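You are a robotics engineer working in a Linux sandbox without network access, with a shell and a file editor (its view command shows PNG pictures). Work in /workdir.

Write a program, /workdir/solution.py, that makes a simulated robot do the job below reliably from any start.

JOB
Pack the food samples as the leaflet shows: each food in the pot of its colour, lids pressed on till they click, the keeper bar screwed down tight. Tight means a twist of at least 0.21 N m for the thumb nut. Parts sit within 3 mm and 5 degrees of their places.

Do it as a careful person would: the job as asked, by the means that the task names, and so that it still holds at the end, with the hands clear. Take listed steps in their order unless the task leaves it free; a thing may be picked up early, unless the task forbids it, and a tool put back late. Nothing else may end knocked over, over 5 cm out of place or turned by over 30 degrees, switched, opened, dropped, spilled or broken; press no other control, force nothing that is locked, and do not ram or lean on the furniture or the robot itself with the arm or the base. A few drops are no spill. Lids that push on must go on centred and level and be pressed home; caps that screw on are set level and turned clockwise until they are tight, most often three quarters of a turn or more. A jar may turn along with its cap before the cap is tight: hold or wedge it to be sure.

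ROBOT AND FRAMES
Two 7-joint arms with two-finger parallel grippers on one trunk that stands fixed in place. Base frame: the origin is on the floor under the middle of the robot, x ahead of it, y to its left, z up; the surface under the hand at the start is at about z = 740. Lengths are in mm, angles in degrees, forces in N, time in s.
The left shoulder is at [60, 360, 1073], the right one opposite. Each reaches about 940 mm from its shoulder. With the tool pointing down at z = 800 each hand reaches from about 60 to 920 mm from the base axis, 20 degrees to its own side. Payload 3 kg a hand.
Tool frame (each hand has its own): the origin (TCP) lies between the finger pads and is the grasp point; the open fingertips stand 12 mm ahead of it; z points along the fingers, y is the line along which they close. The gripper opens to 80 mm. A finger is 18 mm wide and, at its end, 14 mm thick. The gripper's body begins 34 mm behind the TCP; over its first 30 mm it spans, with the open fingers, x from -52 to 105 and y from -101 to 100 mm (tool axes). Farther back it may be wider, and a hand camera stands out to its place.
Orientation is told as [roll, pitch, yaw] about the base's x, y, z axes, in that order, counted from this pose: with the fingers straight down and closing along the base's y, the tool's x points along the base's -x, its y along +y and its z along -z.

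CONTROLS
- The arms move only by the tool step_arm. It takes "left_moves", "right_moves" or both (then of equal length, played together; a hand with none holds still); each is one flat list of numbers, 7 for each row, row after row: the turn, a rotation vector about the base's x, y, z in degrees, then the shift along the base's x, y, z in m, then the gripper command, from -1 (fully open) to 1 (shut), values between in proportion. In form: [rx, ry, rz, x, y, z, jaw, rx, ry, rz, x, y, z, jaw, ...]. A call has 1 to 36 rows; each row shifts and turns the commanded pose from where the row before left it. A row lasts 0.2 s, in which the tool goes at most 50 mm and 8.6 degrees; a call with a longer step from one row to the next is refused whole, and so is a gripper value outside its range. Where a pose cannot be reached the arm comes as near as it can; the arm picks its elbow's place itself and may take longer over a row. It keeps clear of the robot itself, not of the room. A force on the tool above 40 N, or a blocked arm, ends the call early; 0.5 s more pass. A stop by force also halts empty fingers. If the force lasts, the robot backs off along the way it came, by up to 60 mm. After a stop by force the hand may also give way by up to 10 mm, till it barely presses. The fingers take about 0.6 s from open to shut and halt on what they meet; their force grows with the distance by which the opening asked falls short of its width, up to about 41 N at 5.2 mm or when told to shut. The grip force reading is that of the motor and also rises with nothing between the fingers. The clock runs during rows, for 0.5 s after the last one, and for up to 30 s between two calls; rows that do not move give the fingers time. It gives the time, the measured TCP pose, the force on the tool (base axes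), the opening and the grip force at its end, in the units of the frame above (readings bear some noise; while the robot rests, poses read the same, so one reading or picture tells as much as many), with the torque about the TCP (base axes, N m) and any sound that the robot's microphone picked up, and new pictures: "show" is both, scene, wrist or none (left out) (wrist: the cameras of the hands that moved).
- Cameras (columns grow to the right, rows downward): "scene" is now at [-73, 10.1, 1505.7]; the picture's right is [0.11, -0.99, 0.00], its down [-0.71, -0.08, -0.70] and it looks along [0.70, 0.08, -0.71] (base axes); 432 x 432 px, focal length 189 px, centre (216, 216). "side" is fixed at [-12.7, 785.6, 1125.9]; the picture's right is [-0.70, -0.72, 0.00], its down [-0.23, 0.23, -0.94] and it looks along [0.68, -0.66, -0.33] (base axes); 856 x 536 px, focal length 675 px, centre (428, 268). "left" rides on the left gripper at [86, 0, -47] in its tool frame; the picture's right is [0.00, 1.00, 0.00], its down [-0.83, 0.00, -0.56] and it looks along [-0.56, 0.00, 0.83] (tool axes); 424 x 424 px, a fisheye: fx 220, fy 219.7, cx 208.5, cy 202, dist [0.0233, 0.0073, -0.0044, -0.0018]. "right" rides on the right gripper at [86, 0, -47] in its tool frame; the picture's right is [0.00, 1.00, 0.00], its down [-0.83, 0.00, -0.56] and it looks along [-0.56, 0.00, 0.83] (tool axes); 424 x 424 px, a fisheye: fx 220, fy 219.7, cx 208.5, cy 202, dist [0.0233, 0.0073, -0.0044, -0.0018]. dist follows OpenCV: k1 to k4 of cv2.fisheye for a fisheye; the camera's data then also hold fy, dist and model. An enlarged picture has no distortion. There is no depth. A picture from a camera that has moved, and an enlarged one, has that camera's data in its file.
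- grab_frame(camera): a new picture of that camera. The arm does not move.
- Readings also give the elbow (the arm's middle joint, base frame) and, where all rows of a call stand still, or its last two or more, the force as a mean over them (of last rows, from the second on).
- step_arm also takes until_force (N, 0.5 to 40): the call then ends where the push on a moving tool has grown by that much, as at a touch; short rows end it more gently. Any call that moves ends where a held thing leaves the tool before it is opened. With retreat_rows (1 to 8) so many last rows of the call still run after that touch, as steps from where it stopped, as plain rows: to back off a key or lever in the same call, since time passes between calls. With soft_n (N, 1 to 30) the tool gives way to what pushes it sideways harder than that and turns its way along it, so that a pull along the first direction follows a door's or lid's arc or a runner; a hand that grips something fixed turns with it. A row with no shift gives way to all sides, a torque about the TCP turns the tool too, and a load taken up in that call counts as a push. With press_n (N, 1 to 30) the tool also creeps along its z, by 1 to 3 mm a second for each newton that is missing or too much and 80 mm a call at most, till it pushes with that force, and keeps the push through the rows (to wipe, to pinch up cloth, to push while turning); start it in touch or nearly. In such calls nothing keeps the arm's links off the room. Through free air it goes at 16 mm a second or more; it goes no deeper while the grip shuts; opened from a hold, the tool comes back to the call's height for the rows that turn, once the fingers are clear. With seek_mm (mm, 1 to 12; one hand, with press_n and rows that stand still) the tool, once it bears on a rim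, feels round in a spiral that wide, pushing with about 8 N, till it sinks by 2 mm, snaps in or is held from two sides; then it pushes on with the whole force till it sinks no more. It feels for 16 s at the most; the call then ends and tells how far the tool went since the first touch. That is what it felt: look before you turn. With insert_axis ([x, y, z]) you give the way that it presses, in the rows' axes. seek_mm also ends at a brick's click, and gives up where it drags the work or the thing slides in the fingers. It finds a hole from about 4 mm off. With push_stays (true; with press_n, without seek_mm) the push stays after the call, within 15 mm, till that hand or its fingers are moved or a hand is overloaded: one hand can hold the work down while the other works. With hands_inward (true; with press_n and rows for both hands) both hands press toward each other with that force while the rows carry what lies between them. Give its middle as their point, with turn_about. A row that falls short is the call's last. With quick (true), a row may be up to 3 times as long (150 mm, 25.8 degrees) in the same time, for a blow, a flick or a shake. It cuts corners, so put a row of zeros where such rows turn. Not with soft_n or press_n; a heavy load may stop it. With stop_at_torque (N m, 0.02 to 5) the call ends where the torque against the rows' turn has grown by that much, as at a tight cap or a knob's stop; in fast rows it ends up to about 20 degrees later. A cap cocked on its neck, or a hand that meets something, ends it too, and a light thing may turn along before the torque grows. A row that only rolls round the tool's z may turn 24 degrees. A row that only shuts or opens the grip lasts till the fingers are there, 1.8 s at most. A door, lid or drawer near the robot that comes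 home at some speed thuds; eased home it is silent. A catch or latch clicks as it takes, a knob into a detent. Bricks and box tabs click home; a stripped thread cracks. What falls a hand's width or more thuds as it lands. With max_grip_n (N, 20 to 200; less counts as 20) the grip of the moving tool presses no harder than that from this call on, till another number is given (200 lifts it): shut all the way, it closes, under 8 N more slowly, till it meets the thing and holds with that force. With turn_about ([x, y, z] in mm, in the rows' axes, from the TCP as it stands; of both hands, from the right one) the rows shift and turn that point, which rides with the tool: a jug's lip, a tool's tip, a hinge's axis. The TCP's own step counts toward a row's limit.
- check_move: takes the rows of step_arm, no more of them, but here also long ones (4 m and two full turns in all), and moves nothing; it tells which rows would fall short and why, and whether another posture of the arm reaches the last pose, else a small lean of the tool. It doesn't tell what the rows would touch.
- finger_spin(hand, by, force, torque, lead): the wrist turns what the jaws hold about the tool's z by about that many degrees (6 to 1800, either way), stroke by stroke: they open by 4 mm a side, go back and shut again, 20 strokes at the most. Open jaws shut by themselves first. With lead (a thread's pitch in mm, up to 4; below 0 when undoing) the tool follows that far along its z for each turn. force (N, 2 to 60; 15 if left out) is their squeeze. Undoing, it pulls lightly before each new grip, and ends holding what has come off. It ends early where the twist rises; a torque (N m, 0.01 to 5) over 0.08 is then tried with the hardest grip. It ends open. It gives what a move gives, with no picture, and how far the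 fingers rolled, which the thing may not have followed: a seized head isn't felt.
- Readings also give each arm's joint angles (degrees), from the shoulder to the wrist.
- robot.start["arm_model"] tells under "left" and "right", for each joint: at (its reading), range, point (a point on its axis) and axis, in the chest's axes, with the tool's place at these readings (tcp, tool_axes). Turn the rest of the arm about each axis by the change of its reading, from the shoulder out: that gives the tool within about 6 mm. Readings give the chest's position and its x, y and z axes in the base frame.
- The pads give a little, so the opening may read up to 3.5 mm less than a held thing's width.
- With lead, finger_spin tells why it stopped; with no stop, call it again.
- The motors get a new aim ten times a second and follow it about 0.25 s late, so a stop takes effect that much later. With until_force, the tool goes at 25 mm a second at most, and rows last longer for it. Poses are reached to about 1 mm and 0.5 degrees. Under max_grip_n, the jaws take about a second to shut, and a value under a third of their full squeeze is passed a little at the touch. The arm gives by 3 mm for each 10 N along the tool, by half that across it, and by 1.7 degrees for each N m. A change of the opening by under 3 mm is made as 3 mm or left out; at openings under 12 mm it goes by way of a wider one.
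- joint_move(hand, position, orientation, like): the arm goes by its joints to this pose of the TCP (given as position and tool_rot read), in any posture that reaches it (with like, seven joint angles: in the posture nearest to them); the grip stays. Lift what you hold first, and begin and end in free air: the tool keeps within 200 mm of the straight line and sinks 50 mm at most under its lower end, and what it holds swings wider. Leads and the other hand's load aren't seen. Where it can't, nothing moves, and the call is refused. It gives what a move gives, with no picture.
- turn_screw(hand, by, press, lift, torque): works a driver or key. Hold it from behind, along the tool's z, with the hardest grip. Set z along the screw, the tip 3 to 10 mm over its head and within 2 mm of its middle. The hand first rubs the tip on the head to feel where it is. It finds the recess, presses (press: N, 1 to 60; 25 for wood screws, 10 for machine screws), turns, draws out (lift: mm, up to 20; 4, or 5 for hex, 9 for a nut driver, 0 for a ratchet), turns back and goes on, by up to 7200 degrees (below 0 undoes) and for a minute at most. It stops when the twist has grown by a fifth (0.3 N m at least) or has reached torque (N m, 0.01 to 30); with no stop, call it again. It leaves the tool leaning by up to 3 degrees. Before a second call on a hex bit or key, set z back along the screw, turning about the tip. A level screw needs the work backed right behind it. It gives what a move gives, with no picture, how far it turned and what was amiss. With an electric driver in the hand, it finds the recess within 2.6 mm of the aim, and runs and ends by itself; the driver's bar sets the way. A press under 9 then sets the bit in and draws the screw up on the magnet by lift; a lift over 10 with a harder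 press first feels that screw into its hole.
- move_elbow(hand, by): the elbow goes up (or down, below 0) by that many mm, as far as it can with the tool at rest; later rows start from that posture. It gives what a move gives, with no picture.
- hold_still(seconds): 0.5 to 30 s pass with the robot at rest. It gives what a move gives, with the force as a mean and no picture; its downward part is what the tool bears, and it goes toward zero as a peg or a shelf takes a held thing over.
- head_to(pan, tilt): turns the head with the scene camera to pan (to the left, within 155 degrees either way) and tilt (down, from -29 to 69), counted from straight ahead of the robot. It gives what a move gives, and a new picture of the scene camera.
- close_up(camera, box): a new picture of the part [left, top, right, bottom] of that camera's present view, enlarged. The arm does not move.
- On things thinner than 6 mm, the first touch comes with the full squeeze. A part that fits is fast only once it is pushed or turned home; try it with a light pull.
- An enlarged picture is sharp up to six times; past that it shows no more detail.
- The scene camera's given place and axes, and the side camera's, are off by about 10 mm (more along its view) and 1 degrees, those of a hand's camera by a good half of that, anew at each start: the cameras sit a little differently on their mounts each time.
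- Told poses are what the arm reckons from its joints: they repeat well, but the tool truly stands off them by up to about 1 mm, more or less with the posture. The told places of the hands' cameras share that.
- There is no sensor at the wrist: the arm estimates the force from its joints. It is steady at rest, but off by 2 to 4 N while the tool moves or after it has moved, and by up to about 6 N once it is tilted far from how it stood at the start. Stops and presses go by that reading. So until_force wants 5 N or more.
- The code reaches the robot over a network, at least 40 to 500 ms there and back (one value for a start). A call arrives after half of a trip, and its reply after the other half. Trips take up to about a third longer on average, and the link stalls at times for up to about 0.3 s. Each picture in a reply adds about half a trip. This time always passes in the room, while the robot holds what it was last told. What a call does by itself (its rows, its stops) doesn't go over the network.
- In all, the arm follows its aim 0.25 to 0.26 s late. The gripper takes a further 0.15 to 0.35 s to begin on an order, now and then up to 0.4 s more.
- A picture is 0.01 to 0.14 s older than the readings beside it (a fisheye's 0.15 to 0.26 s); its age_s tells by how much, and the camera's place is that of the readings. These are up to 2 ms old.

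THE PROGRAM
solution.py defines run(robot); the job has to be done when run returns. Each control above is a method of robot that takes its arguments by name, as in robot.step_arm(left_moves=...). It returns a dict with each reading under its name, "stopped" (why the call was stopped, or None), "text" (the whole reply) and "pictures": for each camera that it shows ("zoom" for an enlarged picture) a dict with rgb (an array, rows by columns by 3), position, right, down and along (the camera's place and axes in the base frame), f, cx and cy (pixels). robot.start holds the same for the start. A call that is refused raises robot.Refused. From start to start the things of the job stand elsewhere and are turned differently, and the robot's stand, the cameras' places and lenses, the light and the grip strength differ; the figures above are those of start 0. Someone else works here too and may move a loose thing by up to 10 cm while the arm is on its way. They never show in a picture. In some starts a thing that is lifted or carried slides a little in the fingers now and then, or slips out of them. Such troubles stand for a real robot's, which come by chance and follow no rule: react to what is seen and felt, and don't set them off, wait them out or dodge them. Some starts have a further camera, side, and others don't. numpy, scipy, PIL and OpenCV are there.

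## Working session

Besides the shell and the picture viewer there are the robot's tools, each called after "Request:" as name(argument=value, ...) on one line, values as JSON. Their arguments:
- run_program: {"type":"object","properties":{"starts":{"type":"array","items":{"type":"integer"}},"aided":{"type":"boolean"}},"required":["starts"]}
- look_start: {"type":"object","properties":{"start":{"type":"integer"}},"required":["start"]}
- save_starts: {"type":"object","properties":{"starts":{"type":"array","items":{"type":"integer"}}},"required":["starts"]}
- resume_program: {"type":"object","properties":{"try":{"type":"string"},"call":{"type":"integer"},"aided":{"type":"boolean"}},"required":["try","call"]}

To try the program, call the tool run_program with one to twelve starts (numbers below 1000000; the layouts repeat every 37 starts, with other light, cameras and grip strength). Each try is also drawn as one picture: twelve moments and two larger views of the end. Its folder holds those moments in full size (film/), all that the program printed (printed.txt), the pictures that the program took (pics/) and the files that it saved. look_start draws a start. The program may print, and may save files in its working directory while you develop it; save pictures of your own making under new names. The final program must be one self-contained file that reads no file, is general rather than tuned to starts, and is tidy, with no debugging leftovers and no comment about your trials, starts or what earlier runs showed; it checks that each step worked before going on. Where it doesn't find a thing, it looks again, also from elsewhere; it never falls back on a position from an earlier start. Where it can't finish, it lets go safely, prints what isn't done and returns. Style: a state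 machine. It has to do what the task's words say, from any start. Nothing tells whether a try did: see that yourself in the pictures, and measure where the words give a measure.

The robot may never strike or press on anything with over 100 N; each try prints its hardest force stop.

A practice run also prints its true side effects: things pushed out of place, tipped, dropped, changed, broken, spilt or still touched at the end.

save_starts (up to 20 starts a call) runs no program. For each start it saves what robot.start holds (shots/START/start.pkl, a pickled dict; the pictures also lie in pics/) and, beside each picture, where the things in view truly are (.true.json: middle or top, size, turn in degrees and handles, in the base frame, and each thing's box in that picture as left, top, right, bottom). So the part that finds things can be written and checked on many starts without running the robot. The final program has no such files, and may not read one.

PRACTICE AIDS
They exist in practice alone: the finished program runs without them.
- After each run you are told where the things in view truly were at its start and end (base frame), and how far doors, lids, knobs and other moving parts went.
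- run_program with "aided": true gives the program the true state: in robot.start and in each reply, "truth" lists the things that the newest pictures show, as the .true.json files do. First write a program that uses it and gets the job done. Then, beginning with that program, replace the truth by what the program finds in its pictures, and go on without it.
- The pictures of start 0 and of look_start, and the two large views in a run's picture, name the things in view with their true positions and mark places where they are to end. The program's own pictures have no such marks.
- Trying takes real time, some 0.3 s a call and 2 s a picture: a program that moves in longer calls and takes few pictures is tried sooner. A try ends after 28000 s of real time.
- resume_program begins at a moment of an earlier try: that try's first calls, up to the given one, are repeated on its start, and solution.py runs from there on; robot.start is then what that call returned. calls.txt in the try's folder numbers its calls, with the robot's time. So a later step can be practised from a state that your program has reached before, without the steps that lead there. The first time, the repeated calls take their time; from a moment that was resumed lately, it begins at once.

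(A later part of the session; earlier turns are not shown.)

```bash
cd /workdir && cat src/d_shapes* 
```

```text
# ---------------------------------------------------------------- the parts

NO_EDGES = np.zeros((0, 6))
CARRIER_TOP, WELL_FLOOR, POT_FLOOR, POT_RIM = 24.0, 7.0, 11.0, 52.0      # above the table
LID_SEAT, BAR_SEAT, PIN_TOP, STUD_TOP = 43.0, 56.0, 71.0, 84.0
TRAY_FLOOR, BAR_RESTS = 4.0, 12.0
WELLS = {"orange": (82, 46), "brown": (0, 46), "white": (-82, 46),
         "red": (82, -46), "green": (0, -46), "yellow": (-82, -46)}


def lathe(*profile):
    return np.vstack([ring(radius, z, 48) for radius, z in profile])


def lump(length, width, height, power):
    """A rounded box: power 2 is an ellipsoid, higher powers have sharper corners."""
    around, up = np.radians(lattice(np.arange(0, 360, 7.5), np.arange(-82.5, 83, 15))).T
    rays = np.stack([np.cos(up) * np.cos(around), np.cos(up) * np.sin(around), np.sin(up)], 1)
    points = rays / np.linalg.norm(rays, power, axis=1, keepdims=True)
    return (points + UP) * [length / 2, width / 2, height / 2]


def slab(length, width, height):
    return lattice([-length / 2, length / 2], [-width / 2, width / 2], [0, height])


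@dataclass(frozen=True, eq=False)
class Shape:
    """The look of a part; its origin lies under its middle."""
    hull: np.ndarray            # points whose convex hull is its silhouette
    marks: np.ndarray           # edges on its top face
    skin: np.ndarray            # points at which its colour shows
    period: float = 0.0         # turn after which it looks the same; 0 if it is round

    @property
    def size(self):
        return np.ptp(self.hull, axis=0)

    def edges(self, eye, count=56):
        """Its edges as seen from eye, all in its own frame."""
        if not len(self.hull):
            return self.marks
        rays = self.hull - eye
        shadow = rays[:, :2] * (eye[2] / np.maximum(-rays[:, 2:], 1.0))
        loop = self.hull[cv2.convexHull(shadow.astype(np.float32), returnPoints=False).ravel()]
        legs = np.roll(loop, -1, 0) - loop
        lengths = np.linalg.norm(np.cross(legs, unit(loop - eye)), axis=1)
        run = (np.arange(count) + 0.5) / count * lengths.sum()
        leg = np.searchsorted(np.cumsum(lengths), run)
        share = 1 - (np.cumsum(lengths)[leg] - run) / lengths[leg]
        silhouette = np.hstack([loop[leg] + share[:, None] * legs[leg], unit(legs[leg])])
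        return np.vstack([silhouette, self.marks])


def carrier_marks():
    z = CARRIER_TOP
    marks = [line_edge((x, -90, z), (x, 90, z), 20) for x in (-125, 125)]
    for x, y in WELLS.values():
        side = np.sign(y)
        marks += [ring_edge(25.8, z, 28, (x, y)),
                  line_edge((x - 32, side * 75.5, z), (x + 32, side * 75.5, z), 12)]
        marks += [line_edge((end, side * 78, z), (end, side * 91, z), 4) for end in (x - 33.2, x + 33.2)]
    return np.vstack(marks)


def food_shape(hull, period=0.0):
    return Shape(hull, NO_EDGES, ring(0.28 * np.ptp(hull[:, 1]), 0.85 * hull[:, 2].max(), 16), period)


CARRIER = Shape(np.zeros((0, 3)), carrier_marks(), np.zeros((0, 3)), 360)
POT = Shape(lathe((24.9, 1), (24.9, 43.2)), ring_edge(21.5, 45, 40), np.vstack([ring(7, 45, 6), ring(15, 45, 14)]))
LID = Shape(lathe((28.6, 0.8), (28.6, 12.2)), ring_edge(21, 12.2, 40), ring(24.8, 13, 24))
NUT = Shape(lathe((15, 4), (15, 15.5)), ring_edge(4, 16, 14), ring(9.5, 16, 16))
BAR = Shape(slab(220, 54, 10), np.vstack([ring_edge(4.75, 10, 14, (x, 0)) for x in (-41, 0, 41)]),
            lattice(np.arange(-90, 91, 30), [-15, 15], [10]), 180)
FOODS = {"orange": ("carrot", food_shape(lathe((13, 2), (13.3, 20.7)))),
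         "brown": ("chicken", food_shape(lump(29.5, 24.8, 23.5, 2.75), 180)),
         "white": ("rice", food_shape(lump(30, 30, 24.7, 2.45))),
         "red": ("watermelon", food_shape(lump(23.3, 23.3, 22.5, 13), 90)),
         "green": ("chayote", food_shape(lump(23.4, 23.4, 21.5, 12), 90)),
         "yellow": ("corn", food_shape(lathe((15.2, 2.5), (15.2, 19))))}


# ---------------------------------------------------------------- measuring

Fit = namedtuple("Fit", "frame support count")      # support: share of the seen edge points that agree


def edges_of(view, shape, frame):
    local = shape.edges(frame.into(view.eye.p))
    return local[:, :3], frame.out(local[:, :3]), local[:, 3:] @ frame.axes.T


def nudged(frame, change):
    return frame @ Frame(change[:3], Rotation.from_rotvec(change[3:6], degrees=True).as_matrix())


def search(view, shape, guess, reach, turns=(0.0,), depths=(0.0,), blur=1.0):
    """The frame near the guess at which the shape's edges are best backed by the picture."""
    step = 1.2 * blur * np.linalg.norm(guess.p - view.eye.p) / view.focal[0]
    shifts = lattice(spread(reach, step), spread(reach, step), depths)
    shifts = shifts[np.hypot(shifts[:, 0], shifts[:, 1]) < reach + step] @ guess.axes.T
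    best, found = -1.0, guess
    for angle in turns:
        frame = Frame(guess.p, guess.axes @ turn(angle))
        _, points, tangents = edges_of(view, shape, frame)
        score, seen = view.edge_score(points, tangents, shifts, blur)
        score = score / (seen + 0.3 * len(points))
        if score.max() > best:
            best, found = score.max(), frame.moved(shifts[score.argmax()])
    return found


def refine(view, shape, guess, slack, reaches=(2.5, 1.5, 1.5), agree=0.8):
    """Fit the shape's edges to a fraction of a pixel.

    slack: how far it may be off in its own x, y, z, roll, pitch and yaw; 0 keeps that one fixed.
    """
    slack = np.array(slack, float)
    basis, state = np.diag(slack)[slack > 0], np.zeros((slack > 0).sum())
    for reach in reaches:
        local, points, tangents = edges_of(view, shape, nudged(guess, state @ basis))
        found, normals, contrast = view.edges(points, tangents, reach)
        clear = contrast > 5

        def misses(values):
            pixels = view.project(nudged(guess, values @ basis).out(local[clear]))
            return np.concatenate([((pixels - found[clear]) * normals[clear]).sum(1), 0.3 * values])

        result = least_squares(misses, state, loss="cauchy", f_scale=reach / 4, max_nfev=25)
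        state = result.x
    count = int((contrast > 0).sum())
    agreeing = (np.abs(result.fun[:clear.sum()]) < agree).sum()
    return Fit(nudged(guess, state @ basis), agreeing / max(count, 0.3 * len(local)), count)


def calibrate(lens, views, fits):
    """Solve the camera's mounting error from views of the carrier, each with its own fit of it.

    Returns the carrier's frame and the median miss in pixels.
    """
    def carrier(values):
        return Frame.at(values[0], values[1], TABLE, values[2])

    state = np.array([*fits[0].p[:2], fits[0].yaw, *lens.error])
    doubt = np.array([15, 15, 15, 0.7, 0.7, 0.7, 0.4])
    for reach in (2.0, 2.0, 1.5):
        seen = []
        for view, frame in zip(views, fits):
            local, points, tangents = edges_of(view, CARRIER, frame)
            found, normals, contrast = view.edges(points, tangents, reach)
            seen.append([rows[contrast > 8] for rows in (local, found, normals)])

        def misses(values):
            parts = []
            for view, (local, found, normals) in zip(views, seen):
                view.mount(values[3:])
                parts.append(((view.project(carrier(values).out(local)) - found) * normals).sum(1))
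            return np.concatenate(parts + [0.6 * values[3:] / doubt])

        for scale in (4.0, 0.4):
            state = least_squares(misses, state, loss="cauchy", f_scale=scale).x
        miss = float(np.median(np.abs(misses(state))))
        fits = [carrier(state)] * len(views)
    lens.error = state[3:]
    return carrier(state), miss
```

```bash
cd /workdir && cat src/e_bench*
```

```text
# ---------------------------------------------------------------- what lies on the table

LEAFLET_WIDTH, LEAFLET_HEIGHT, LEAFLET_LEAN = 420.0, 297.0, 31.0
TRAY_SIZE = (238.0, 158.0, 11.0)


def leaflet_point(up, across):
    """A point of the leaflet's face, in the frame of the middle of its lower edge."""
    lean = np.radians(LEAFLET_LEAN)
    return np.stack([up * np.sin(lean), across, 5.5 + up * np.cos(lean)], -1)


LEAFLET = Shape(leaflet_point(*lattice([0, LEAFLET_HEIGHT], [-LEAFLET_WIDTH / 2, LEAFLET_WIDTH / 2]).T),
                NO_EDGES, np.zeros((0, 3)), 360)


class Map:
    """A level grid over a part of the table."""

    def __init__(self, xs, ys, step):
        self.xs, self.ys, self.step = np.arange(*xs, step), np.arange(*ys, step), step

    def points(self, z):
        return lattice(self.xs, self.ys, [z]).reshape(len(self.xs), len(self.ys), 3)

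    def sample(self, view, z, farthest=720):
        points = self.points(z)
        rgb, seen = view.colours(points)
        return rgb, seen & (np.linalg.norm(points - view.eye.p, axis=2) < farthest)

    def mean(self, layer, radius, region, yaw=0.0):
        """At each place, the layer's mean over region(x, y), turned by yaw."""
        offsets = spread(radius, self.step)
        x, y, _ = (lattice(offsets, offsets, [0]) @ turn(yaw)).T
        kernel = region(x, y).reshape(len(offsets), -1).astype(np.float32)
        return cv2.filter2D(layer.astype(np.float32), -1, kernel / kernel.sum(),
                            borderType=cv2.BORDER_CONSTANT)

    def peaks(self, response, count, least, spacing):
        response = response.copy()
        for _ in range(count):
            i, j = np.unravel_index(response.argmax(), response.shape)
            if response[i, j] < least:
                return
            yield self.xs[i], self.ys[j], float(response[i, j])
            cv2.circle(response, (int(j), int(i)), int(spacing / self.step), -1.0, -1)

    def rectangles(self, inside, around, length, width, yaws, count=1, least=0.0):
        """Places (score, x, y, yaw) of a rectangle that is `inside` within and `around` outside."""
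        def depth(x, y):
            return np.maximum(np.abs(x) - length / 2, np.abs(y) - width / 2)

        radius, found = np.hypot(length, width) / 2 + 30, []
        for yaw in yaws:
            response = (self.mean(inside, radius, lambda x, y: (depth(x, y) < 0) & (depth(x, y) > -45), yaw)
                        + self.mean(around, radius, lambda x, y: np.abs(depth(x, y) - 12) < 9, yaw)) / 2
            found += [(score, x, y, yaw) for x, y, score in self.peaks(response, count, least, 80)]
        best = []
        for place in sorted(found, reverse=True):
            if all(apart(place[1:], other[1:]) > 60 for other in best):
                best.append(place)
        return best[:count]


WORK_AREA = Map((250, 1250), (-650, 850), 4.0)
TABLE_MIDDLE = Map((520, 820), (-400, 600), 10.0)


def table_colour(views):
    """The commonest colour in the middle of the table."""
    pixels = np.vstack([rgb[seen] for rgb, seen in (TABLE_MIDDLE.sample(v, TABLE, 600) for v in views)])
    colour = np.percentile(pixels, 60, axis=0)
    for margin in (0.2, 0.12, 0.1):
        colour = np.median(pixels[np.abs(pixels / colour - 1).max(1) < margin], 0)
    return colour


def bare_table(views):
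    """Where any of these views shows the bare table, and where none of them does."""
    bare = covered = False
    for view in views:
        rgb, seen = WORK_AREA.sample(view, TABLE + 3)
        bare = bare | (seen & tinted(rgb, "table") & (rgb[..., 0] < 1.14 * TABLE_COLOUR[0]))
        covered = covered | seen
    return bare, covered & ~bare


def label_match(view, carrier):
    """How well the labels' colours agree with the wells', were the carrier to lie like this."""
    hits = []
    for colour, (x, y) in WELLS.items():
        rgb, seen = view.colours(carrier.out(lattice(x + spread(28, 7), np.sign(y) * np.array([79, 84, 89]),
                                                     [CARRIER_TOP])))
        hits += list(tinted(rgb, colour)[seen])
    return np.sum(hits) / 162


def fit_carrier(view, guess, reach, loose=False):
    """loose: the camera is not calibrated yet, so the height is left free as well."""
    if loose:
        frame = search(view, CARRIER, guess, reach, (-3, 0, 3), spread(18, 6), 2.0)
        return refine(view, CARRIER, frame, (10, 10, 10, 1, 1, 3), (4, 2.5, 1.5, 1.5))
    frame = search(view, CARRIER, guess, reach, spread(reach / 5, 1.5), blur=1.5)
    return refine(view, CARRIER, frame, (5, 5, 0, 0, 0, 3), (3, 1.5, 1.5))


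def find_carrier(views):
    """The carrier's frame, from views that may be taken from afar; None if they do not show it."""
    best, found = 0.2, None
    for view in views:
        rgb, seen = WORK_AREA.sample(view, TABLE + CARRIER_TOP, 560)
        slate = seen & tinted(rgb, "slate")
        for _, x, y, yaw in WORK_AREA.rectangles(slate, seen & ~slate, 250, 170, range(0, 180, 6), 1, 0.6):
            fit = fit_carrier(view, Frame.at(x, y, TABLE, yaw), 20, loose=True)
            for frame in (fit.frame, fit.frame @ Frame.at(0, 0, 0, 180)):
                score = fit.support * label_match(view, frame)
                if score > best:
                    best, found = score, Frame.at(*frame.p[:2], TABLE, frame.yaw)
    return found


def find_leaflet(views, bare, covered):
    """The frame of the middle of the leaflet's lower edge, x pointing away from its face."""
    def plate(x, y):
        return (x > 0) & (x < 130) & (np.abs(y) < LEAFLET_WIDTH / 2)

    def margin(x, y):
        return (x > -25) & (x < 100) & (np.abs(y) < LEAFLET_WIDTH / 2 + 30) & ~plate(x, y)

    places = []
    for yaw in spread(36, 3):
        response = WORK_AREA.mean(covered, 270, plate, yaw) + WORK_AREA.mean(bare, 270, margin, yaw)
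        places += [(score, x, y, yaw) for x, y, score in WORK_AREA.peaks(response, 1, 1.35, 0)]
    if not places:
        return None
    _, x, y, yaw = max(places)
    shifts, best = lattice(spread(18, 2), spread(18, 2), [0]), []
    for frame in (Frame.at(x, y, TABLE, yaw + angle) for angle in spread(3, 1)):
        score = sum(view.edge_score(*edges_of(view, LEAFLET, frame)[1:], shifts, 1.0)[0] for view in views)
        best.append((score.max(), frame.moved(shifts[score.argmax()])))
    return max(best, key=lambda entry: entry[0])[1]


def within(frame, points, length, width):
    local = frame.into(points)
    return (np.abs(local[..., 0]) < length / 2) & (np.abs(local[..., 1]) < width / 2)


def solid(shape):
    """Points over a part's sides and top, to test the hand's clearance against."""
    length, width, height = shape.size[0], shape.size[1], shape.hull[:, 2].max()
    if shape is BAR:
        return lattice(np.linspace(-110, 110, 23), np.linspace(-27, 27, 5), [-8, height])
    radius = max(length, width) / 2 * (1.25 if shape.period == 90 else 1.0)
    height += 1.8 * (shape is POT)
    levels = np.arange(height, 2, -13)
    return np.vstack([ring(radius, z, int(radius)) for z in levels] + [ring(radius / 2, height, 8)])


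@dataclass(eq=False)
class Part:
    name: str
    kind: str                   # pot, food, lid, bar or nut
    shape: Shape
    tint: str
    frame: Frame = None         # None while it is not known where it is
    seen_from: float = np.inf   # distance of the camera that gave the frame
    seated: bool = False

    @property
    def radius(self):
        return self.shape.size[1] / 2

    @property
    def height(self):
        return self.shape.hull[:, 2].max()

    @property
    def roughness(self):
        """By how many pixels its outline may miss that of its shape."""
        return 1.3 if self.kind == "food" else 0.8

    def track(self, view, guess, reach, turns=(0.0,)):
        """Fit it near the guess by its edges alone."""
        pixel = np.linalg.norm(guess.p + self.height * UP - view.eye.p) / view.focal[0]
        return refine(view, self.shape, search(view, self.shape, guess, reach, turns),
                      (5, 5, 0, 0, 0, 8 * bool(self.shape.period)), agree=self.roughness * max(1.0, 0.7 / pixel))


Sighting = namedtuple("Sighting", "score name frame distance")


class Bench:
    """Where everything is, as far as the cameras have shown."""

    def __init__(self):
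        self.carrier = self.leaflet = self.tray = None
        self.stood = []         # places at which things have stood, so there is table under them
        self.pots = {c: Part(f"{c} pot", "pot", POT, f"inside {c}") for c in WELLS}
        self.foods = {c: Part(name, "food", shape, "rice" if c == "white" else c)
                      for c, (name, shape) in FOODS.items()}
        self.lids = [Part("lid", "lid", LID, "blue") for _ in WELLS]
        self.bar = Part("keeper bar", "bar", BAR, "white")
        self.nut = Part("thumb nut", "nut", NUT, "brass")
        self.parts = [*self.pots.values(), *self.foods.values(), *self.lids, self.bar, self.nut]

    def find_furniture(self, views):
        bare, covered = bare_table(views)
        self.leaflet = find_leaflet(views, bare, covered) or self.leaflet
        points = WORK_AREA.points(TABLE)
        other = within(self.carrier, points, 250, 188)
        if self.leaflet:
            other |= within(self.leaflet @ Frame.at(250, 0, 0), points, 500, LEAFLET_WIDTH + 60)
        for _, x, y, yaw in WORK_AREA.rectangles(covered & ~other, bare, *TRAY_SIZE[:2], range(0, 180, 3), 1, 0.75):
            self.tray = Frame.at(x, y, TABLE, yaw)

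    def move_carrier(self, frame):
        """What is seated in the carrier goes along with it."""
        for part in self.parts:
            if part.seated:
                part.frame = frame @ (self.carrier.inverse() @ part.frame)
        self.carrier = frame

    def floor(self, part, x, y):
        """Height of what a loose part rests on at this place."""
        if part.kind == "bar":
            return TABLE + BAR_RESTS
        if self.tray and within(self.tray, [x, y, TABLE], TRAY_SIZE[0] - 30, TRAY_SIZE[1] - 30):
            return TABLE + TRAY_FLOOR
        return TABLE

    def bare_spots(self):
        """Places on the table top: they lie among those at which things have stood."""
        region = cv2.convexHull(np.array(self.stood, np.float32)[:, :2].copy())
        return [spot for spot in lattice(np.arange(300, 950, 30), np.arange(-500, 750, 30), [TABLE])
                if cv2.pointPolygonTest(region, (spot[0], spot[1]), False) >= 0]

    def off_limits(self, part, point):
        return (within(self.carrier, point, 250 + part.radius, 188 + part.radius)
                or bool(self.leaflet and within(self.leaflet @ Frame.at(400, 0, 0), point, 800, LEAFLET_WIDTH)))

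    def likeness(self, view, part, frame):
        """How well the colours in and round the part's outline suit it, from 0 to 1."""
        rgb, seen = view.colours(frame.out(part.shape.skin))
        if seen.mean() < 0.4:
            return 0.0
        share, own = tinted(rgb, part.tint)[seen].mean(), np.median(rgb[seen], 0)
        if part.kind == "pot":
            rim, _ = view.colours(frame.out(ring(23.1, 45)))
            return share * np.clip(4 * (np.median(rim.max(1)) / own.max() - 1), 0, 1)
        if part.kind == "nut":
            hole, _ = view.colours(frame.out([[0, 0, 15.0]]))
            share *= 1.0 if hole.max() < 0.85 * own.max() else 0.3
        _, points, _ = edges_of(view, replace(part.shape, marks=NO_EDGES), frame)
        middle = frame.out([0, 0, part.height / 2])
        rgb, seen = view.colours(points + 6 * unit(points - middle) * [1, 1, 0.5])
        pale = part.tint in ("white", "rice")
        same = np.linalg.norm(rgb - own, axis=1) < 16 if pale else tinted(rgb, part.tint)
        return share * np.clip(1.25 - 2 * (same & seen).mean(), 0, 1)

    def measure(self, view, part, guess, reach):
        """The part's frame near the guess, and how sure that is, from 0 to 1."""
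        shape = part.shape
        turns = spread(shape.period / 2, 9)[1:] if part.kind == "food" and shape.period else (0.0,)
        fit = part.track(view, guess, reach, spread(4, 2) if shape is BAR else turns)
        return fit.frame, float(fit.support * self.likeness(view, part, fit.frame))

    @staticmethod
    def candidates(area, part, mask, seen):
        """Places (x, y, yaw) at which the mask of the part's colour has about its size."""
        if part.kind == "bar":
            return [place[1:] for place in area.rectangles(mask, seen & ~mask, 220, 54, range(0, 180, 6), 2, 0.75)]
        inner, outer = {"pot": (0, 20), "lid": (20, 28)}.get(part.kind, (0, 12))
        response = (area.mean(mask, outer, lambda x, y: (np.hypot(x, y) >= inner) & (np.hypot(x, y) < outer))
                    - area.mean(mask, outer + 24, lambda x, y: np.abs(np.hypot(x, y) - outer - 17) < 6) * 0.8)
        return [(x, y, 0.0) for x, y, _ in area.peaks(response, 10, 0.3, 2.4 * outer)]

    def sightings(self, view, parts):
        """Every place in this view that looks like one of these parts."""
        x, y, z = view.eye.p
        farthest = min(2.2 * (z - TABLE), 560)
        area = Map((x - farthest, x + farthest), (y - farthest, y + farthest), 3.0)
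        explained, found = np.zeros_like(view.clear), []
        if self.leaflet:
            view.paint(explained, self.leaflet.out(LEAFLET.hull), 1)
        for kind, level in (("pot", 45), ("lid", 11), ("bar", 20), ("nut", 12), ("food", 17)):
            rgb, seen = area.sample(view, TABLE + level, farthest)
            seen &= view.read(explained, view.project(area.points(TABLE + level)), cv2.INTER_NEAREST) == 0
            for part in {part.name: part for part in parts if part.kind == kind}.values():
                for u, v, yaw in self.candidates(area, part, seen & tinted(rgb, part.tint), seen):
                    if self.off_limits(part, [u, v, TABLE]):
                        continue
                    frame, score = self.measure(view, part, Frame.at(u, v, self.floor(part, u, v), yaw), 11)
                    score *= 0.7 if kind == "food" and frame.p[2] == TABLE else 1.0
                    if score > 0.25:
                        found.append(Sighting(score, part.name, frame, np.linalg.norm(frame.p - view.eye.p)))
                    if score > 0.55 and kind != "food":
                        view.paint(explained, frame.out(part.shape.hull), 1)
        return found

    def update(self, views, held=None):
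        """Take up where these views show the loose parts to be."""
        loose = [part for part in self.parts if not part.seated and part is not held]
        groups = []
        for sighting in sorted((s for view in views for s in self.sightings(view, loose)), key=lambda s: -s.score):
            group = next((g for g in groups if g[0].name == sighting.name
                          and apart(g[0].frame.p, sighting.frame.p) < 14), None)
            groups.append([sighting]) if group is None else group.append(sighting)
        ranked = sorted((max(group, key=lambda s: s.score / s.distance)._replace(
            score=group[0].score + 0.2 * sum(s.score for s in group[1:])) for group in groups), key=lambda s: -s.score)

        def stays(part):
            return [s for s in ranked if s.name == part.name and apart(s.frame.p, part.frame.p) < 20]

        def gone(part):
            return not stays(part) and any(view.shows(part.frame.out(part.shape.hull)) for view in views)

        unknown = [part for part in loose if part.frame is None]
        moved = [part for part in loose if part.frame is not None and gone(part)]
        for part in loose:
            if part.frame is not None and stays(part) and stays(part)[0].score > 0.45:
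                best = stays(part)[0]
                if best.distance < part.seen_from or apart(best.frame.p, part.frame.p) > 8:
                    part.frame, part.seen_from = best.frame, best.distance
        for sighting in ranked:
            part = next((p for p in moved * (sighting.score > 0.6) + unknown if p.name == sighting.name), None)
            if part and not any(apart(other.frame.p, sighting.frame.p) < 0.8 * (other.radius + part.radius)
                                for other in loose if other.frame is not None and other not in moved):
                part.frame, part.seen_from = sighting.frame, sighting.distance
                (moved if part in moved else unknown).remove(part)

    def obstacles(self, *without):
        """Points over everything that stands on the table, but for these parts."""
        posts = [lattice([x], [0], np.arange(top, CARRIER_TOP, -6)) + ring(4, 0, 6)[:, None]
                 for x, top in ((-41, PIN_TOP), (0, STUD_TOP), (41, PIN_TOP))]
        clouds = [self.carrier.out(post.reshape(-1, 3)) for post in posts]
        clouds.append(self.carrier.out(lattice(spread(125, 12.5), spread(94, 11.75), [CARRIER_TOP])))
        if self.leaflet:
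            face = leaflet_point(*lattice(np.arange(0, LEAFLET_HEIGHT + 25, 13), spread(LEAFLET_WIDTH / 2 + 7, 15.5)).T)
            stand = lattice(np.arange(20, 170, 20), [-LEAFLET_WIDTH / 2 - 7, LEAFLET_WIDTH / 2 + 7], [6])
            clouds.append(self.leaflet.out(np.vstack([face, stand]) - [7, 0, 0]))
        if self.tray:
            rim = lattice(spread(TRAY_SIZE[0] / 2, 11.9), spread(TRAY_SIZE[1] / 2, 11.28), [TRAY_SIZE[2]])
            clouds.append(self.tray.out(rim[(np.abs(rim[:, :2]) > np.array(TRAY_SIZE[:2]) / 2 - 3).any(1)]))
        clouds += [part.frame.out(solid(part.shape)) for part in self.parts
                   if part.frame is not None and part not in without]
        return np.vstack(clouds)
```

```bash
cd /workdir && cat src/f_plan*
```

```text
# ---------------------------------------------------------------- planning

# tips: height of the fingertips over the part's foot; spare: how much wider than the part the jaws open
Grip = namedtuple("Grip", "tips spare force")
GRIPS = {"pot": Grip(29.5, 16, 25), "food": Grip(9.5, 17, 20), "lid": Grip(2.5, 14, 200),
         "bar": Grip(3.0, 16, 200), "nut": Grip(3.2, 14, 30)}
LEANS = (0, 6, -6, 12, -12, 18, -18, 24, 30, 36, 42)
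HOVER = 100.0           # the camera looks from this far behind a grasp
CARRY_FOOT = TABLE + STUD_TOP + 16
RELEASE_SPARE = 8.0
RELAY_COST = 12.0

Stance = namedtuple("Stance", "cost pose")
Plan = namedtuple("Plan", "cost arm pick place stop")    # stop: where it is set down on the way, or None


def clearance(pose, gap, cloud, load=None):
    """Distance between the cloud and the hand, with what it carries: (part, its frame in the tool's)."""
    frame = pose.frame
    near = cloud[(np.abs(cloud[:, :2] - pose.p[:2]) < 230).all(1) & (cloud[:, 2] > pose.p[2] - 90)]
    boxes = np.array(BODY_BOXES + finger_boxes(gap), float)
    body = boxes[:len(BODY_BOXES)] * frame.axes[2]
    least = min(pose.p[2] + body.min(1).sum(1).min() - TABLE - 4, 50.0)
    pairs = [(frame.into(near), boxes)]
    if load:
        hull = load[0].shape.hull
        pairs.append(((frame @ load[1]).into(near), np.array([[hull.min(0), hull.max(0)]])))
    for points, bounds in pairs if len(near) else ():
        outside = np.maximum(np.maximum(bounds[:, 0] - points[:, None], points[:, None] - bounds[:, 1]), 0)
        least = min(least, np.sqrt((outside * outside).sum(2).min()))
    return float(least)


def grasp_pose(part, frame, yaw, lean):
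    """The pose in which the jaws hold the part, as it stands at this frame."""
    tilt = np.radians(lean)
    height = GRIPS[part.kind].tips + FINGERTIP * np.cos(tilt) + 9 * abs(np.sin(tilt))
    return Pose(frame.p + height * UP + 7 * np.sin(tilt) * turn(yaw)[:, 0], yaw, lean)


def level_pose(held, place, yaw):
    """The pose in which a part, held like this in the tool frame, stands level at the place."""
    lean = float(np.degrees(np.arctan2(held.axes[0, 2], -held.axes[2, 2])))
    return Pose(place - Pose(np.zeros(3), yaw, lean).frame.out(held.p), yaw, lean)


def grip_width(part, frame, yaw):
    return float(np.ptp(part.shape.hull @ turn(yaw - frame.yaw)[:, 1]))


class Planner:
    """Chooses arms, grasps and ways."""

    def __init__(self, bench, arms):
        self.bench, self.arms = bench, arms
        self.failed = []        # (part, arm, pose) of grasps that did not work

    @staticmethod
    def rate(arm, pose, gap, cloud, lean_cost, spare=0.0):
        """The cost of working in this pose; None if it is out of reach or too tight."""
        ways = [pose.backed(HOVER), pose.raised(60)]
        if not all(arm.reaches(p, spare) for p in [pose] + ways):
            return None
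        room = min(clearance(p, gap, cloud) for p in [pose, pose.backed(15), pose.backed(40)] + ways)
        if room < 2.5 - spare / 3:
            return None
        return lean_cost * abs(pose.lean) + 30 * max(1 - room / 12, 0) ** 2 + 0.01 * abs(arm.roll(pose))

    def picks(self, arm, part, frame, lean, cloud):
        """The ways to take the part with this lean."""
        period = {"bar": 180}.get(part.kind, 90 if part.shape.period else 15)
        stances = []
        for yaw in arm.yaws(frame.p, frame.yaw, period):
            pose, width = grasp_pose(part, frame, yaw, lean), grip_width(part, frame, yaw)
            cost = self.rate(arm, pose, width + GRIPS[part.kind].spare, cloud, 0.3)
            if cost is not None:
                cost += 0.6 * (width - 2 * part.radius)
                cost += sum(15 for p, a, old in self.failed
                            if p is part and a is arm and abs(old.yaw - yaw) < 25 and abs(old.lean - lean) < 9)
                stances.append(Stance(cost, pose))
        return stances

    def places(self, arm, part, seat, lean, cloud):
        """The ways to put the part on its seat with this lean."""
        stances = []
        for yaw in arm.yaws(seat.p, seat.yaw, 180 if part.kind == "bar" else 10):
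            pose = grasp_pose(part, seat, yaw, lean)
            if part.kind == "nut" and (lean or abs(arm.roll(pose) - arm.roll_range.mean()) > 50):
                continue
            cost = self.rate(arm, pose, 2 * part.radius + RELEASE_SPARE, cloud, 0.4 if part.kind == "food" else 1.0)
            if cost is not None:
                stances.append(Stance(cost, pose))
        return stances

    @staticmethod
    def pair(arm, part, frame, seat, picks, places):
        """The best plan out of these picks and places."""
        def cost(pick, place):
            swing = place.pose.yaw - pick.pose.yaw
            askew = part.shape.period and abs(wrap(frame.yaw + swing - seat.yaw, part.shape.period)) > 1
            return pick.cost + place.cost + 0.01 * (abs(swing) + abs(pick.pose.yaw - arm.pose.yaw)) + 5 * askew

        plans = [Plan(cost(pick, place), arm, pick.pose, place.pose, None) for pick in picks for place in places]
        return min(plans, key=lambda plan: plan.cost, default=None)

    def direct(self, part, frame, seat, cloud, places):
        best = None
        for (arm, lean), stances in places.items():
            if best is None or min(stance.cost for stance in stances) + 0.3 * abs(lean) < best.cost:
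                plan = self.pair(arm, part, frame, seat, self.picks(arm, part, frame, lean, cloud), stances)
                if plan and (best is None or plan.cost < best.cost):
                    best = plan
        return best

    def free_spots(self, part, cloud):
        """Empty places to set the part down on, nearest first.  Food stays on its tray."""
        bench = self.bench
        if part.kind == "food" and bench.tray:
            spots = bench.tray.out(lattice(spread(84, 21), spread(44, 22), [TRAY_FLOOR]))
            cloud = cloud[cloud[:, 2] > TABLE + TRAY_SIZE[2] + 1]
        else:
            spots = bench.bare_spots()
        reach = np.hypot(*part.shape.size[:2]) / 2 if part.kind == "bar" else part.radius
        spots = [spot for spot in spots if np.hypot(*(cloud - spot)[:, :2].T).min() > reach + 24]
        return sorted(spots, key=lambda spot: apart(spot, part.frame.p))

    def relay(self, part, seat, cloud, places, limit):
        """A plan that first takes the part to a spot from which it can be seated well."""
        picks = {(arm, lean): self.picks(arm, part, part.frame, lean, cloud) for lean in LEANS for arm in self.arms}
        picks = {key: sorted(stances, key=lambda stance: stance.cost)[:4] for key, stances in picks.items() if stances}
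        order = sorted(picks, key=lambda key: picks[key][0].cost)[:4]
        easiest = min(stance.cost for stances in places.values() for stance in stances)
        good = {key: stances for key, stances in places.items() if min(s.cost for s in stances) < easiest + 3}
        best, tried = None, 0
        for spot in self.free_spots(part, cloud) if order else ():
            stop = Frame.at(*spot, part.frame.yaw)
            onward = self.direct(part, stop, seat, cloud, good)
            for arm, lean in order if onward else ():
                plan = self.pair(arm, part, part.frame, stop, picks[arm, lean], self.picks(arm, part, stop, lean, cloud))
                cost = plan.cost - 0.3 * abs(lean) + onward.cost + RELAY_COST if plan else np.inf
                if cost < (best.cost if best else limit):
                    turned = Frame.at(*spot, part.frame.yaw + plan.place.yaw - plan.pick.yaw)
                    best = plan._replace(cost=cost, stop=turned)
            tried += bool(onward)
            if tried >= (6 if best else 30):
                break
        return best

    def plan(self, part, seat, beneath):
        """How to bring the part to its seat, or at least nearer to it.  beneath: what it is put on."""
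        cloud, above = self.bench.obstacles(part), self.bench.obstacles(part, *beneath)
        places = {(arm, lean): self.places(arm, part, seat, lean, above) for lean in LEANS for arm in self.arms}
        places = {key: stances for key, stances in places.items() if stances}
        if not places:
            return None
        best = self.direct(part, part.frame, seat, cloud, places)
        easiest = min(stance.cost for stances in places.values() for stance in stances)
        if best is None or best.cost > easiest + RELAY_COST + 4:
            best = self.relay(part, seat, cloud, places, best.cost if best else np.inf) or best
        return best

    def follow(self, plan, part):
        """The plan with its grasp set on the part's newest frame; None if that grasp will not do."""
        yaw = plan.pick.yaw
        if part.shape.period:
            yaw += wrap(part.frame.yaw - yaw, 180 if part.kind == "bar" else 90)
        pose = grasp_pose(part, part.frame, yaw, plan.pick.lean)
        gap = grip_width(part, part.frame, yaw) + GRIPS[part.kind].spare
        if apart(pose.p, plan.pick.p) > 15 or self.rate(plan.arm, pose, gap, self.bench.obstacles(part), 0, 3) is None:
            return None
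        return plan._replace(pick=pose)

    def delivery(self, plan, part, held, place, beneath):
        """The yaw at which the part, held like this, is best put on the place; None if none will do."""
        cloud, planned = self.bench.obstacles(part, *beneath), plan.place.yaw
        if part.kind == "bar":
            askew = place.yaw - (level_pose(held, place.p, planned).frame @ held).yaw
            yaws = plan.arm.yaws(place.p, planned + askew, 180)
        else:
            yaws = plan.arm.yaws(place.p, planned, 10)
        return next((yaw for yaw in sorted(yaws, key=lambda yaw: abs(yaw - planned)) if self.rate(
            plan.arm, level_pose(held, place.p, yaw), plan.arm.gap + RELEASE_SPARE, cloud, 0, 3) is not None), None)

    def vantage(self, arm, point, height, swing=0.0, lean=0.0):
        """A pose that high over the point from which the arm's camera sees it; None if there is none."""
        bearing, tilt, cloud = arm.bearing(point), np.radians(lean), self.bench.obstacles()
        camera = Pose(np.zeros(3), 0, lean).frame.out(CAMERA)
        ahead = -camera[0] - (height + camera[2]) * np.tan(np.radians(22) - tilt)
        for back in range(0, 240, 20):
            pose = Pose(point + height * UP + ahead * turn(bearing + swing)[:, 0] - back * turn(bearing)[:, 0],
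                        bearing + swing, lean)
            if arm.reaches(pose) and clearance(pose, 80, cloud) > 25:
                return pose
        return None

    def route(self, arm, goal, load=None):
        """Poses by way of which the arm gets to the goal through free air."""
        cloud = self.bench.obstacles(*(load[:1] if load else ()))
        gap = max(arm.gap, arm.opening)
        needed = min(14.0, *(clearance(pose, gap, cloud, load) - 1 for pose in (arm.pose, goal)))

        def drawn_in(pose, by, rise):
            return replace(pose, p=pose.p - by * turn(arm.bearing(pose.p))[:, 0] + rise * UP)

        for back, rise in ((0, 0), (0, 50), (70, 0), (70, 50), (150, 0), (150, 60), (250, 60), (250, 150)):
            ways = [drawn_in(arm.pose, back, rise), drawn_in(goal, back, rise), goal] if back or rise else [goal]
            poses = [pose for a, b in zip([arm.pose] + ways, ways) for pose in a.steps_to(b, 20, 8)]
            if all(arm.reaches(pose, 5) for pose in poses) and all(
                    clearance(pose, gap, cloud, load) > max(needed, 0.5) for pose in poses):
                return ways
        return None
```

```bash
cd /workdir && cat src/g_job*; cat tr.py
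```

```text
# ---------------------------------------------------------------- the job

class State(Enum):
    SURVEY = auto()
    CALIBRATE = auto()
    CHOOSE = auto()
    SEARCH = auto()
    APPROACH = auto()
    GRASP = auto()
    CARRY = auto()
    SEAT = auto()
    SET_DOWN = auto()
    CHECK = auto()
    TIGHTEN = auto()
    INSPECT = auto()
    RECOVER = auto()
    GIVE_UP = auto()
    DONE = auto()


Step = namedtuple("Step", "kind colour")
STEPS = [Step(kind, colour) for kind in ("pot", "food", "lid") for colour in WELLS] + [Step("bar", None), Step("nut", None)]
SURVEY_SPOTS = {"right": ((690, -200), (430, -250)), "left": ((430, 130), (690, 130), (690, 470), (430, 470))}
CALIBRATION_VIEWS = ((0, 0), (60, -10), (-60, -10), (0, -25), (0, 20))      # swing, lean
SEATS = {"pot": WELL_FLOOR, "food": POT_RIM - 7.5, "lid": LID_SEAT, "bar": BAR_SEAT, "nut": BAR_SEAT + 10}
NEAR = 28.0             # the last look is taken from this far behind a grasp
SHIFTS = [(0.0, 0.0, 0.0)] + [(x, y, 0.0) for x, y, _ in np.vstack([ring(1.2, 0, 6), ring(2.4, 0, 12)])]
TWISTS = [(0.0, 0.0, angle) for angle in (0, 1.2, -1.2, 2.4, -2.4, 3.6, -3.6)]
RIMS = {"pot": [(CARRIER_TOP, SHIFTS)], "lid": [(POT_RIM, SHIFTS)], "nut": [(STUD_TOP, SHIFTS)],
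        "bar": [(STUD_TOP, SHIFTS), (PIN_TOP, TWISTS)]}


class Job:
    def __init__(self, robot):
        self.robot = robot
        self.arms = [Arm(robot, side) for side in ("right", "left")]
        self.bench = Bench()
        self.planner = Planner(self.bench, self.arms)
        self.todo = list(STEPS)
        self.views = []
        self.part = self.plan = self.last_place = None
        self.held = None        # the part's frame in the tool's, while it is in the jaws
        self.setbacks = 0

    def run(self, state=State.SURVEY):
        while state is not State.DONE:
            try:
                state = self.enter(state)
            except (Trouble, self.robot.Refused) as trouble:
                print(f"{state.name.lower()}: {trouble}")
                state = State.GIVE_UP if state is State.RECOVER else State.RECOVER

    def enter(self, state):
        return getattr(self, state.name.lower())()

    # ------------------------------------------------------------ helpers

    @property
    def arm(self):
        return self.plan.arm

    @property
    def seat_frame(self):
        kind, colour = self.todo[0]
        return self.bench.carrier @ Frame.at(*WELLS.get(colour, (0, 0)), SEATS[kind])

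    @property
    def beneath(self):
        """The parts that the present one is put on."""
        bench, (kind, colour) = self.bench, self.todo[0]
        return {"pot": [], "bar": bench.lids, "nut": [bench.bar]}.get(kind, [bench.pots.get(colour)])

    @property
    def foot(self):
        """Height of the held part's foot above the table."""
        return self.arm.tool.out(self.held.p)[2] - TABLE

    def travel(self, arm, goal):
        for mover, end in [(other, other.rest) for other in self.arms if other is not arm] + [(arm, goal)]:
            if mover is arm or np.linalg.norm(mover.pose.p - end.p) > 10:
                ways = self.planner.route(mover, end, (self.part, self.held) if self.held and mover is self.arm else None)
                if ways is None:
                    raise Trouble(f"the {mover.side} arm finds no free way")
                mover.go(*ways)

    def locate_carrier(self, view):
        for part in self.bench.parts:
            if part.seated and part.kind != "food":
                view.hide(part.frame.out(part.shape.hull))
        before = self.bench.carrier
        for reach in (4, 30):
            fit = fit_carrier(view, before, reach)
            note("carrier", fit.frame.p - before.p, fit.frame.yaw - before.yaw, fit.support, fit.count)
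            if fit.support > 0.6 and fit.count > 40:
                self.bench.move_carrier(fit.frame)
                return True
        return False

    def holding_pose(self, place, height, hop=(0.0, 0.0, 0.0)):
        """The pose in which the held part stands level over the place, its foot at this height."""
        point = np.array([place.p[0] + hop[0], place.p[1] + hop[1], TABLE + height])
        return level_pose(self.held, point, self.plan.place.yaw + hop[2])

    def aim(self, place):
        """Suit the planned placing to how the part really lies in the jaws."""
        yaw = self.planner.delivery(self.plan, self.part, self.held, place, [] if self.plan.stop else self.beneath)
        if yaw is None:
            raise Trouble(f"held like this, the {self.part.name} cannot be put in its place")
        self.plan = self.plan._replace(place=replace(self.plan.place, yaw=yaw))

    def let_go(self):
        arm = self.arm
        push = arm.reading("wrist_force")[2]
        if push > 6:
            arm.sink(-0.3 * (push - 2), 3.0)
        self.part.frame, self.part.seen_from = arm.tool @ self.held, np.inf
        arm.jaws(arm.gap + RELEASE_SPARE + 1)
        self.held = None
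        note("released", np.array(arm.reading("wrist_force")), arm.gap)
        arm.go(arm.pose.backed(12), stride=6)
        arm.go(arm.pose.backed(HOVER - 12), stride=30)

    # ------------------------------------------------------------ states

    def survey(self):
        """Look over the table with both hands, balance their colours and find the carrier."""
        for arm in self.arms:
            arm.go(arm.pose.at_height(SURVEY_HEIGHT))
        for arm in self.arms:
            views = []
            for x, y in SURVEY_SPOTS[arm.side]:
                arm.go(Pose(np.array([x, y, SURVEY_HEIGHT]), 25.0 * self.setbacks * (-1) ** self.setbacks))
                views.append(arm.look())
            arm.go(arm.rest)
            if arm.lens.gain is None:
                arm.lens.gain = TABLE_COLOUR / table_colour(views)
            self.views += views
        for view in self.views:
            view.refresh()
        self.bench.carrier = find_carrier(self.views)
        if self.bench.carrier is None:
            raise Trouble("the carrier is not in sight")
        self.bench.find_furniture(self.views)
        return State.CALIBRATE

    def calibrate(self):
        """Learn how each camera sits on its hand from views of the carrier, then find the parts."""
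        bench = self.bench
        for arm in self.arms:
            views, frames = [], []
            for swing, lean in CALIBRATION_VIEWS:
                pose = self.planner.vantage(arm, bench.carrier.out([0, 0, CARRIER_TOP]), 165, swing, lean)
                if pose:
                    self.travel(arm, pose)
                    view = arm.look()
                    fit = fit_carrier(view, bench.carrier, 32, loose=True)
                    note("calib view", swing, lean, fit.support, fit.count)
                    if fit.support > 0.5:
                        views.append(view)
                        frames.append(fit.frame)
            carrier, miss = calibrate(arm.lens, views, frames) if len(views) > 2 else (None, np.inf)
            note("calib", arm.side, miss, arm.lens.error, carrier.p, carrier.yaw)
            if miss > 0.5:
                raise Trouble(f"the {arm.side} camera does not agree with itself")
            bench.carrier = carrier
        for view in self.views:
            view.refresh()
        bench.find_furniture(self.views)
        bench.update(self.views)
        bench.stood = [part.frame.p for part in bench.parts if part.frame] + [bench.carrier.p]
        self.views, self.setbacks = [], 0
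        return State.CHOOSE

    def choose(self):
        """Take up the leaflet's next step."""
        if not self.todo:
            return State.INSPECT
        bench, (kind, colour) = self.bench, self.todo[0]
        if kind == "lid":
            self.part = min((lid for lid in bench.lids if not lid.seated),
                            key=lambda lid: apart(lid.frame.p, bench.carrier.p) if lid.frame else np.inf)
        else:
            self.part = {"pot": bench.pots.get(colour), "food": bench.foods.get(colour),
                         "bar": bench.bar, "nut": bench.nut}[kind]
        return State.APPROACH if self.part.frame else State.SEARCH

    def search(self):
        """Look for the part: first round the place where it was, then all over the table."""
        spots = [np.array([x, y, TABLE]) for x in (520, 780) for y in (-300, -50, 200, 450)]
        if self.last_place is not None:
            spots = [self.last_place] + sorted(spots, key=lambda spot: apart(spot, self.last_place))
        for swing in (0, 50, -50):
            for spot in spots:
                arm = min(self.arms, key=lambda arm: apart(arm.shoulder, spot))
                pose = self.planner.vantage(arm, np.array([*spot[:2], TABLE]), 210, swing, -10)
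                if pose:
                    arm.opening = 80.0
                    self.travel(arm, pose)
                    self.bench.update([arm.look()])
                    if self.part.frame:
                        return State.APPROACH
        print(f"the {self.part.name} is nowhere to be seen")
        return State.GIVE_UP

    def sighted(self, view, frame, sure):
        """Take up a new measure of the part.  Returns the state to go to if the grasp no longer holds."""
        part = self.part
        note("sight", part.name, frame.p, frame.p - part.frame.p, frame.yaw, sure)
        if not sure:
            self.last_place, part.frame = part.frame.p, None
            self.bench.update([view])
            raise Trouble(f"the {part.name} is not where it was")
        part.frame, part.seen_from = frame, np.linalg.norm(frame.p - view.eye.p)
        plan = self.planner.follow(self.plan, part)
        self.plan = plan or self.plan
        return plan is not None

    def approach(self):
        """Plan the move of the part and look at it from above the grasp."""
        bench, part = self.bench, self.part
        plan = self.planner.plan(part, self.seat_frame, self.beneath)
        if plan is None:
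            raise Trouble(f"no arm can bring the {part.name} to its place")
        self.plan = plan
        note("plan", part.name, plan.arm.side, plan.cost, plan.pick, plan.place, plan.stop and plan.stop.p)
        self.arm.opening = min(grip_width(part, part.frame, plan.pick.yaw) + GRIPS[part.kind].spare, 80.0)
        self.travel(self.arm, plan.pick.backed(HOVER))
        view = self.arm.look()
        bench.update([view])
        frame, score = bench.measure(view, part, part.frame, 8)
        note("score", score)
        return State.GRASP if self.sighted(view, frame, score > 0.4) else State.APPROACH

    def grasp(self):
        """Go down round the part, look once more, take it and lift it."""
        arm, part = self.arm, self.part
        if arm.feel(self.plan.pick.backed(NEAR)):
            raise Trouble(f"something is in the way to the {part.name}")
        view = arm.look()
        fit = part.track(view, part.frame, 4)
        note("support", fit.support, fit.count)
        if not self.sighted(view, fit.frame, fit.support > 0.45):
            arm.go(arm.pose.backed(HOVER - NEAR))
            return State.APPROACH
        pick = self.plan.pick
        if arm.feel(pick.backed(NEAR - 5)) or arm.feel(pick):
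            raise Trouble(f"something is in the way to the {part.name}")
        width = grip_width(part, part.frame, pick.yaw)
        arm.jaws(0, max_grip_n=GRIPS[part.kind].force)
        note("gripped", arm.gap, width, arm.reading("grasp_force"), arm.tool.p - pick.p)
        if not -6 < arm.gap - width < 4:
            raise Trouble(f"the jaws do not hold the {part.name}")
        view = arm.look()
        fit = part.track(view, Frame.at(*part.frame.p, part.frame.yaw if part.shape.period else pick.yaw), 3)
        self.held = view.tool.inverse() @ fit.frame
        note("held", self.held.p, fit.frame.p - part.frame.p, fit.support, fit.count)
        self.last_place = part.frame.p
        arm.go(pick.raised(12), stride=6)
        arm.go(pick.raised(CARRY_FOOT - part.frame.p[2]), stride=30)
        return State.CARRY

    def carry(self):
        """Bring the part over its place and see how it lies in the jaws and where the place now is."""
        arm, part = self.arm, self.part
        place = self.plan.stop or self.seat_frame
        self.aim(place)
        self.travel(arm, self.holding_pose(place, CARRY_FOOT - TABLE))
        view = arm.look()
        fit = refine(view, part.shape, view.tool @ self.held, (3, 0.3, 3, 0, 3, 1), agree=part.roughness)
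        change = (view.tool @ self.held).inverse() @ fit.frame
        note("in hand", change.p, Rotation.from_matrix(change.axes).as_rotvec(degrees=True), fit.support, fit.count, arm.gap)
        view.hide((view.tool @ self.held).out(part.shape.hull))
        if self.plan.stop:
            return State.SET_DOWN
        self.locate_carrier(view)
        self.aim(self.seat_frame)
        return State.SEAT

    def set_down(self):
        """Put the part on the spot from which it is taken up anew."""
        arm, stop = self.arm, self.plan.stop
        if arm.feel(self.holding_pose(stop, stop.p[2] - TABLE + 4)):
            raise Trouble(f"something is in the way of the {self.part.name}")
        arm.sink(4.5, 1.5, until_force=6)
        self.let_go()
        self.part.frame = Frame.at(*self.part.frame.p[:2], stop.p[2], self.part.frame.yaw)
        return State.APPROACH

    def seat(self):
        """Lower the part into its place, past each rim that it has to find."""
        arm, kind, place = self.arm, self.part.kind, self.seat_frame
        offset = np.zeros(3)
        if kind == "food" and arm.settle(self.holding_pose(place, SEATS[kind])):
            raise Trouble(f"the {self.part.name} does not go into its pot")
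        for rim, hops in RIMS.get(kind, ()):
            for hop in hops:
                goal = self.holding_pose(place, rim + 2.5, offset + hop)
                if self.foot > rim + 12 and arm.feel(goal.raised(5)) or arm.settle(goal):
                    raise Trouble(f"something is in the way of the {self.part.name}")
                m0 = arm.tool.p - goal.p
                met = arm.sink(7, 1.5, until_force=6)
                note("hop", np.array(hop), m0, met, self.foot - rim, (arm.tool.p - goal.p)[:2], np.array(arm.reading("wrist_force")))
                if self.foot < rim - 2.5:
                    offset += hop
                    break
                arm.sink(-4, 4)
            else:
                raise Trouble(f"the {self.part.name} does not find its way in")
        if kind != "food":
            rest = SEATS[kind] + 7 * (kind == "nut")
            met = arm.sink(self.foot - rest - 3, 4, until_force=TOUCH + 4) or arm.sink(4.5, 1.5, until_force=TOUCH)
            note("down", met, self.foot - rest, (arm.tool.p - goal.p)[:2], np.array(arm.reading("wrist_force")))
            if self.foot > rest + 3:
                raise Trouble(f"the {self.part.name} does not go all the way down")
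        if kind == "lid":
            arm.sounds = ""
            while "snap" not in arm.sounds and arm.reading("wrist_force")[2] < 30 and self.foot > rest - 6:
                arm.sink(1.5, 1.0)
                note("press", self.foot - rest, np.array(arm.reading("wrist_force")), arm.sounds)
        if kind == "nut":
            return State.TIGHTEN
        self.let_go()
        return State.CHECK

    def check(self):
        """See that the part sits where it belongs."""
        part, seat = self.part, self.seat_frame
        if part.kind == "food":
            seat = seat.moved((POT_FLOOR - SEATS["food"]) * UP)
        view = self.arm.look()
        frame, score = self.bench.measure(view, part, seat, 5)
        note("check", part.name, frame.p - seat.p, score)
        part.frame, part.seated = seat, True
        self.locate_carrier(view)
        self.todo.pop(0)
        self.setbacks = 0
        return State.CHOOSE

    def tighten(self):
        return State.GIVE_UP

    def inspect(self):
        return State.DONE

    def recover(self):
        self.setbacks += 1
        if self.setbacks > 2 or self.held or self.plan is None:
            return State.GIVE_UP
        arm = self.arm
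        if arm.tool.p[2] < CARRY_FOOT:
            arm.jaws(max(arm.opening, arm.gap + RELEASE_SPARE))
            arm.go(arm.pose.backed(HOVER))
        return State.CHOOSE

    def give_up(self):
        print("not done:", ", ".join(" ".join(filter(None, reversed(step))) for step in self.todo))
        return State.DONE


def run(robot):
    Job(robot).run()
from off import *
import main
class Rb: pass
def load(run):
    d=glob.glob(f'/workdir/runs/{run}*')[0]; calls,snaps,base=pickle.load(open(d+'/trace.pkl','rb')); return d,calls,snaps,base
class Trace:
    def __init__(s,run): s.d,s.calls,s.snaps,s.base=load(run); f=sorted((x for x in glob.glob(s.d+'/pics/*.png')),key=lambda x:int(os.path.basename(x).split('_')[0])); L=s.looks(); s.files=dict(zip(L,f[len(f)-len(L):]))
    def reply(s,n):
        r=dict(s.calls[n-1-s.base][2]); r['pictures']={c:{**p,'rgb':cv2.imread(s.files[n])[...,::-1]} for c,p in r.get('pictures',{}).items()}; return r
    def job(s,n,state=None):
        c=[x for x in s.snaps if x[0]<=n and (state is None or x[1]==state)][-1]; r=Rb(); r.start=s.reply(c[0]) if c[0]>s.base else None; r.Refused=KeyError; return restore(c[2],r)
    def view(s,n,job=None):
        job=job or s.job(n); r=s.reply(n); side=list(r['pictures'])[0]
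        return mkview(r['pictures'][side],r,side,[a for a in job.arms if a.side==side][0].lens)
    def looks(s): return [i+1+s.base for i,c in enumerate(s.calls) if c[2].get('pictures')]

def full(v,k=1.0): return cv2.resize(np.clip(v.rgb,0,255).astype(np.uint8)[...,::-1],None,fx=k,fy=k,interpolation=cv2.INTER_CUBIC)
```

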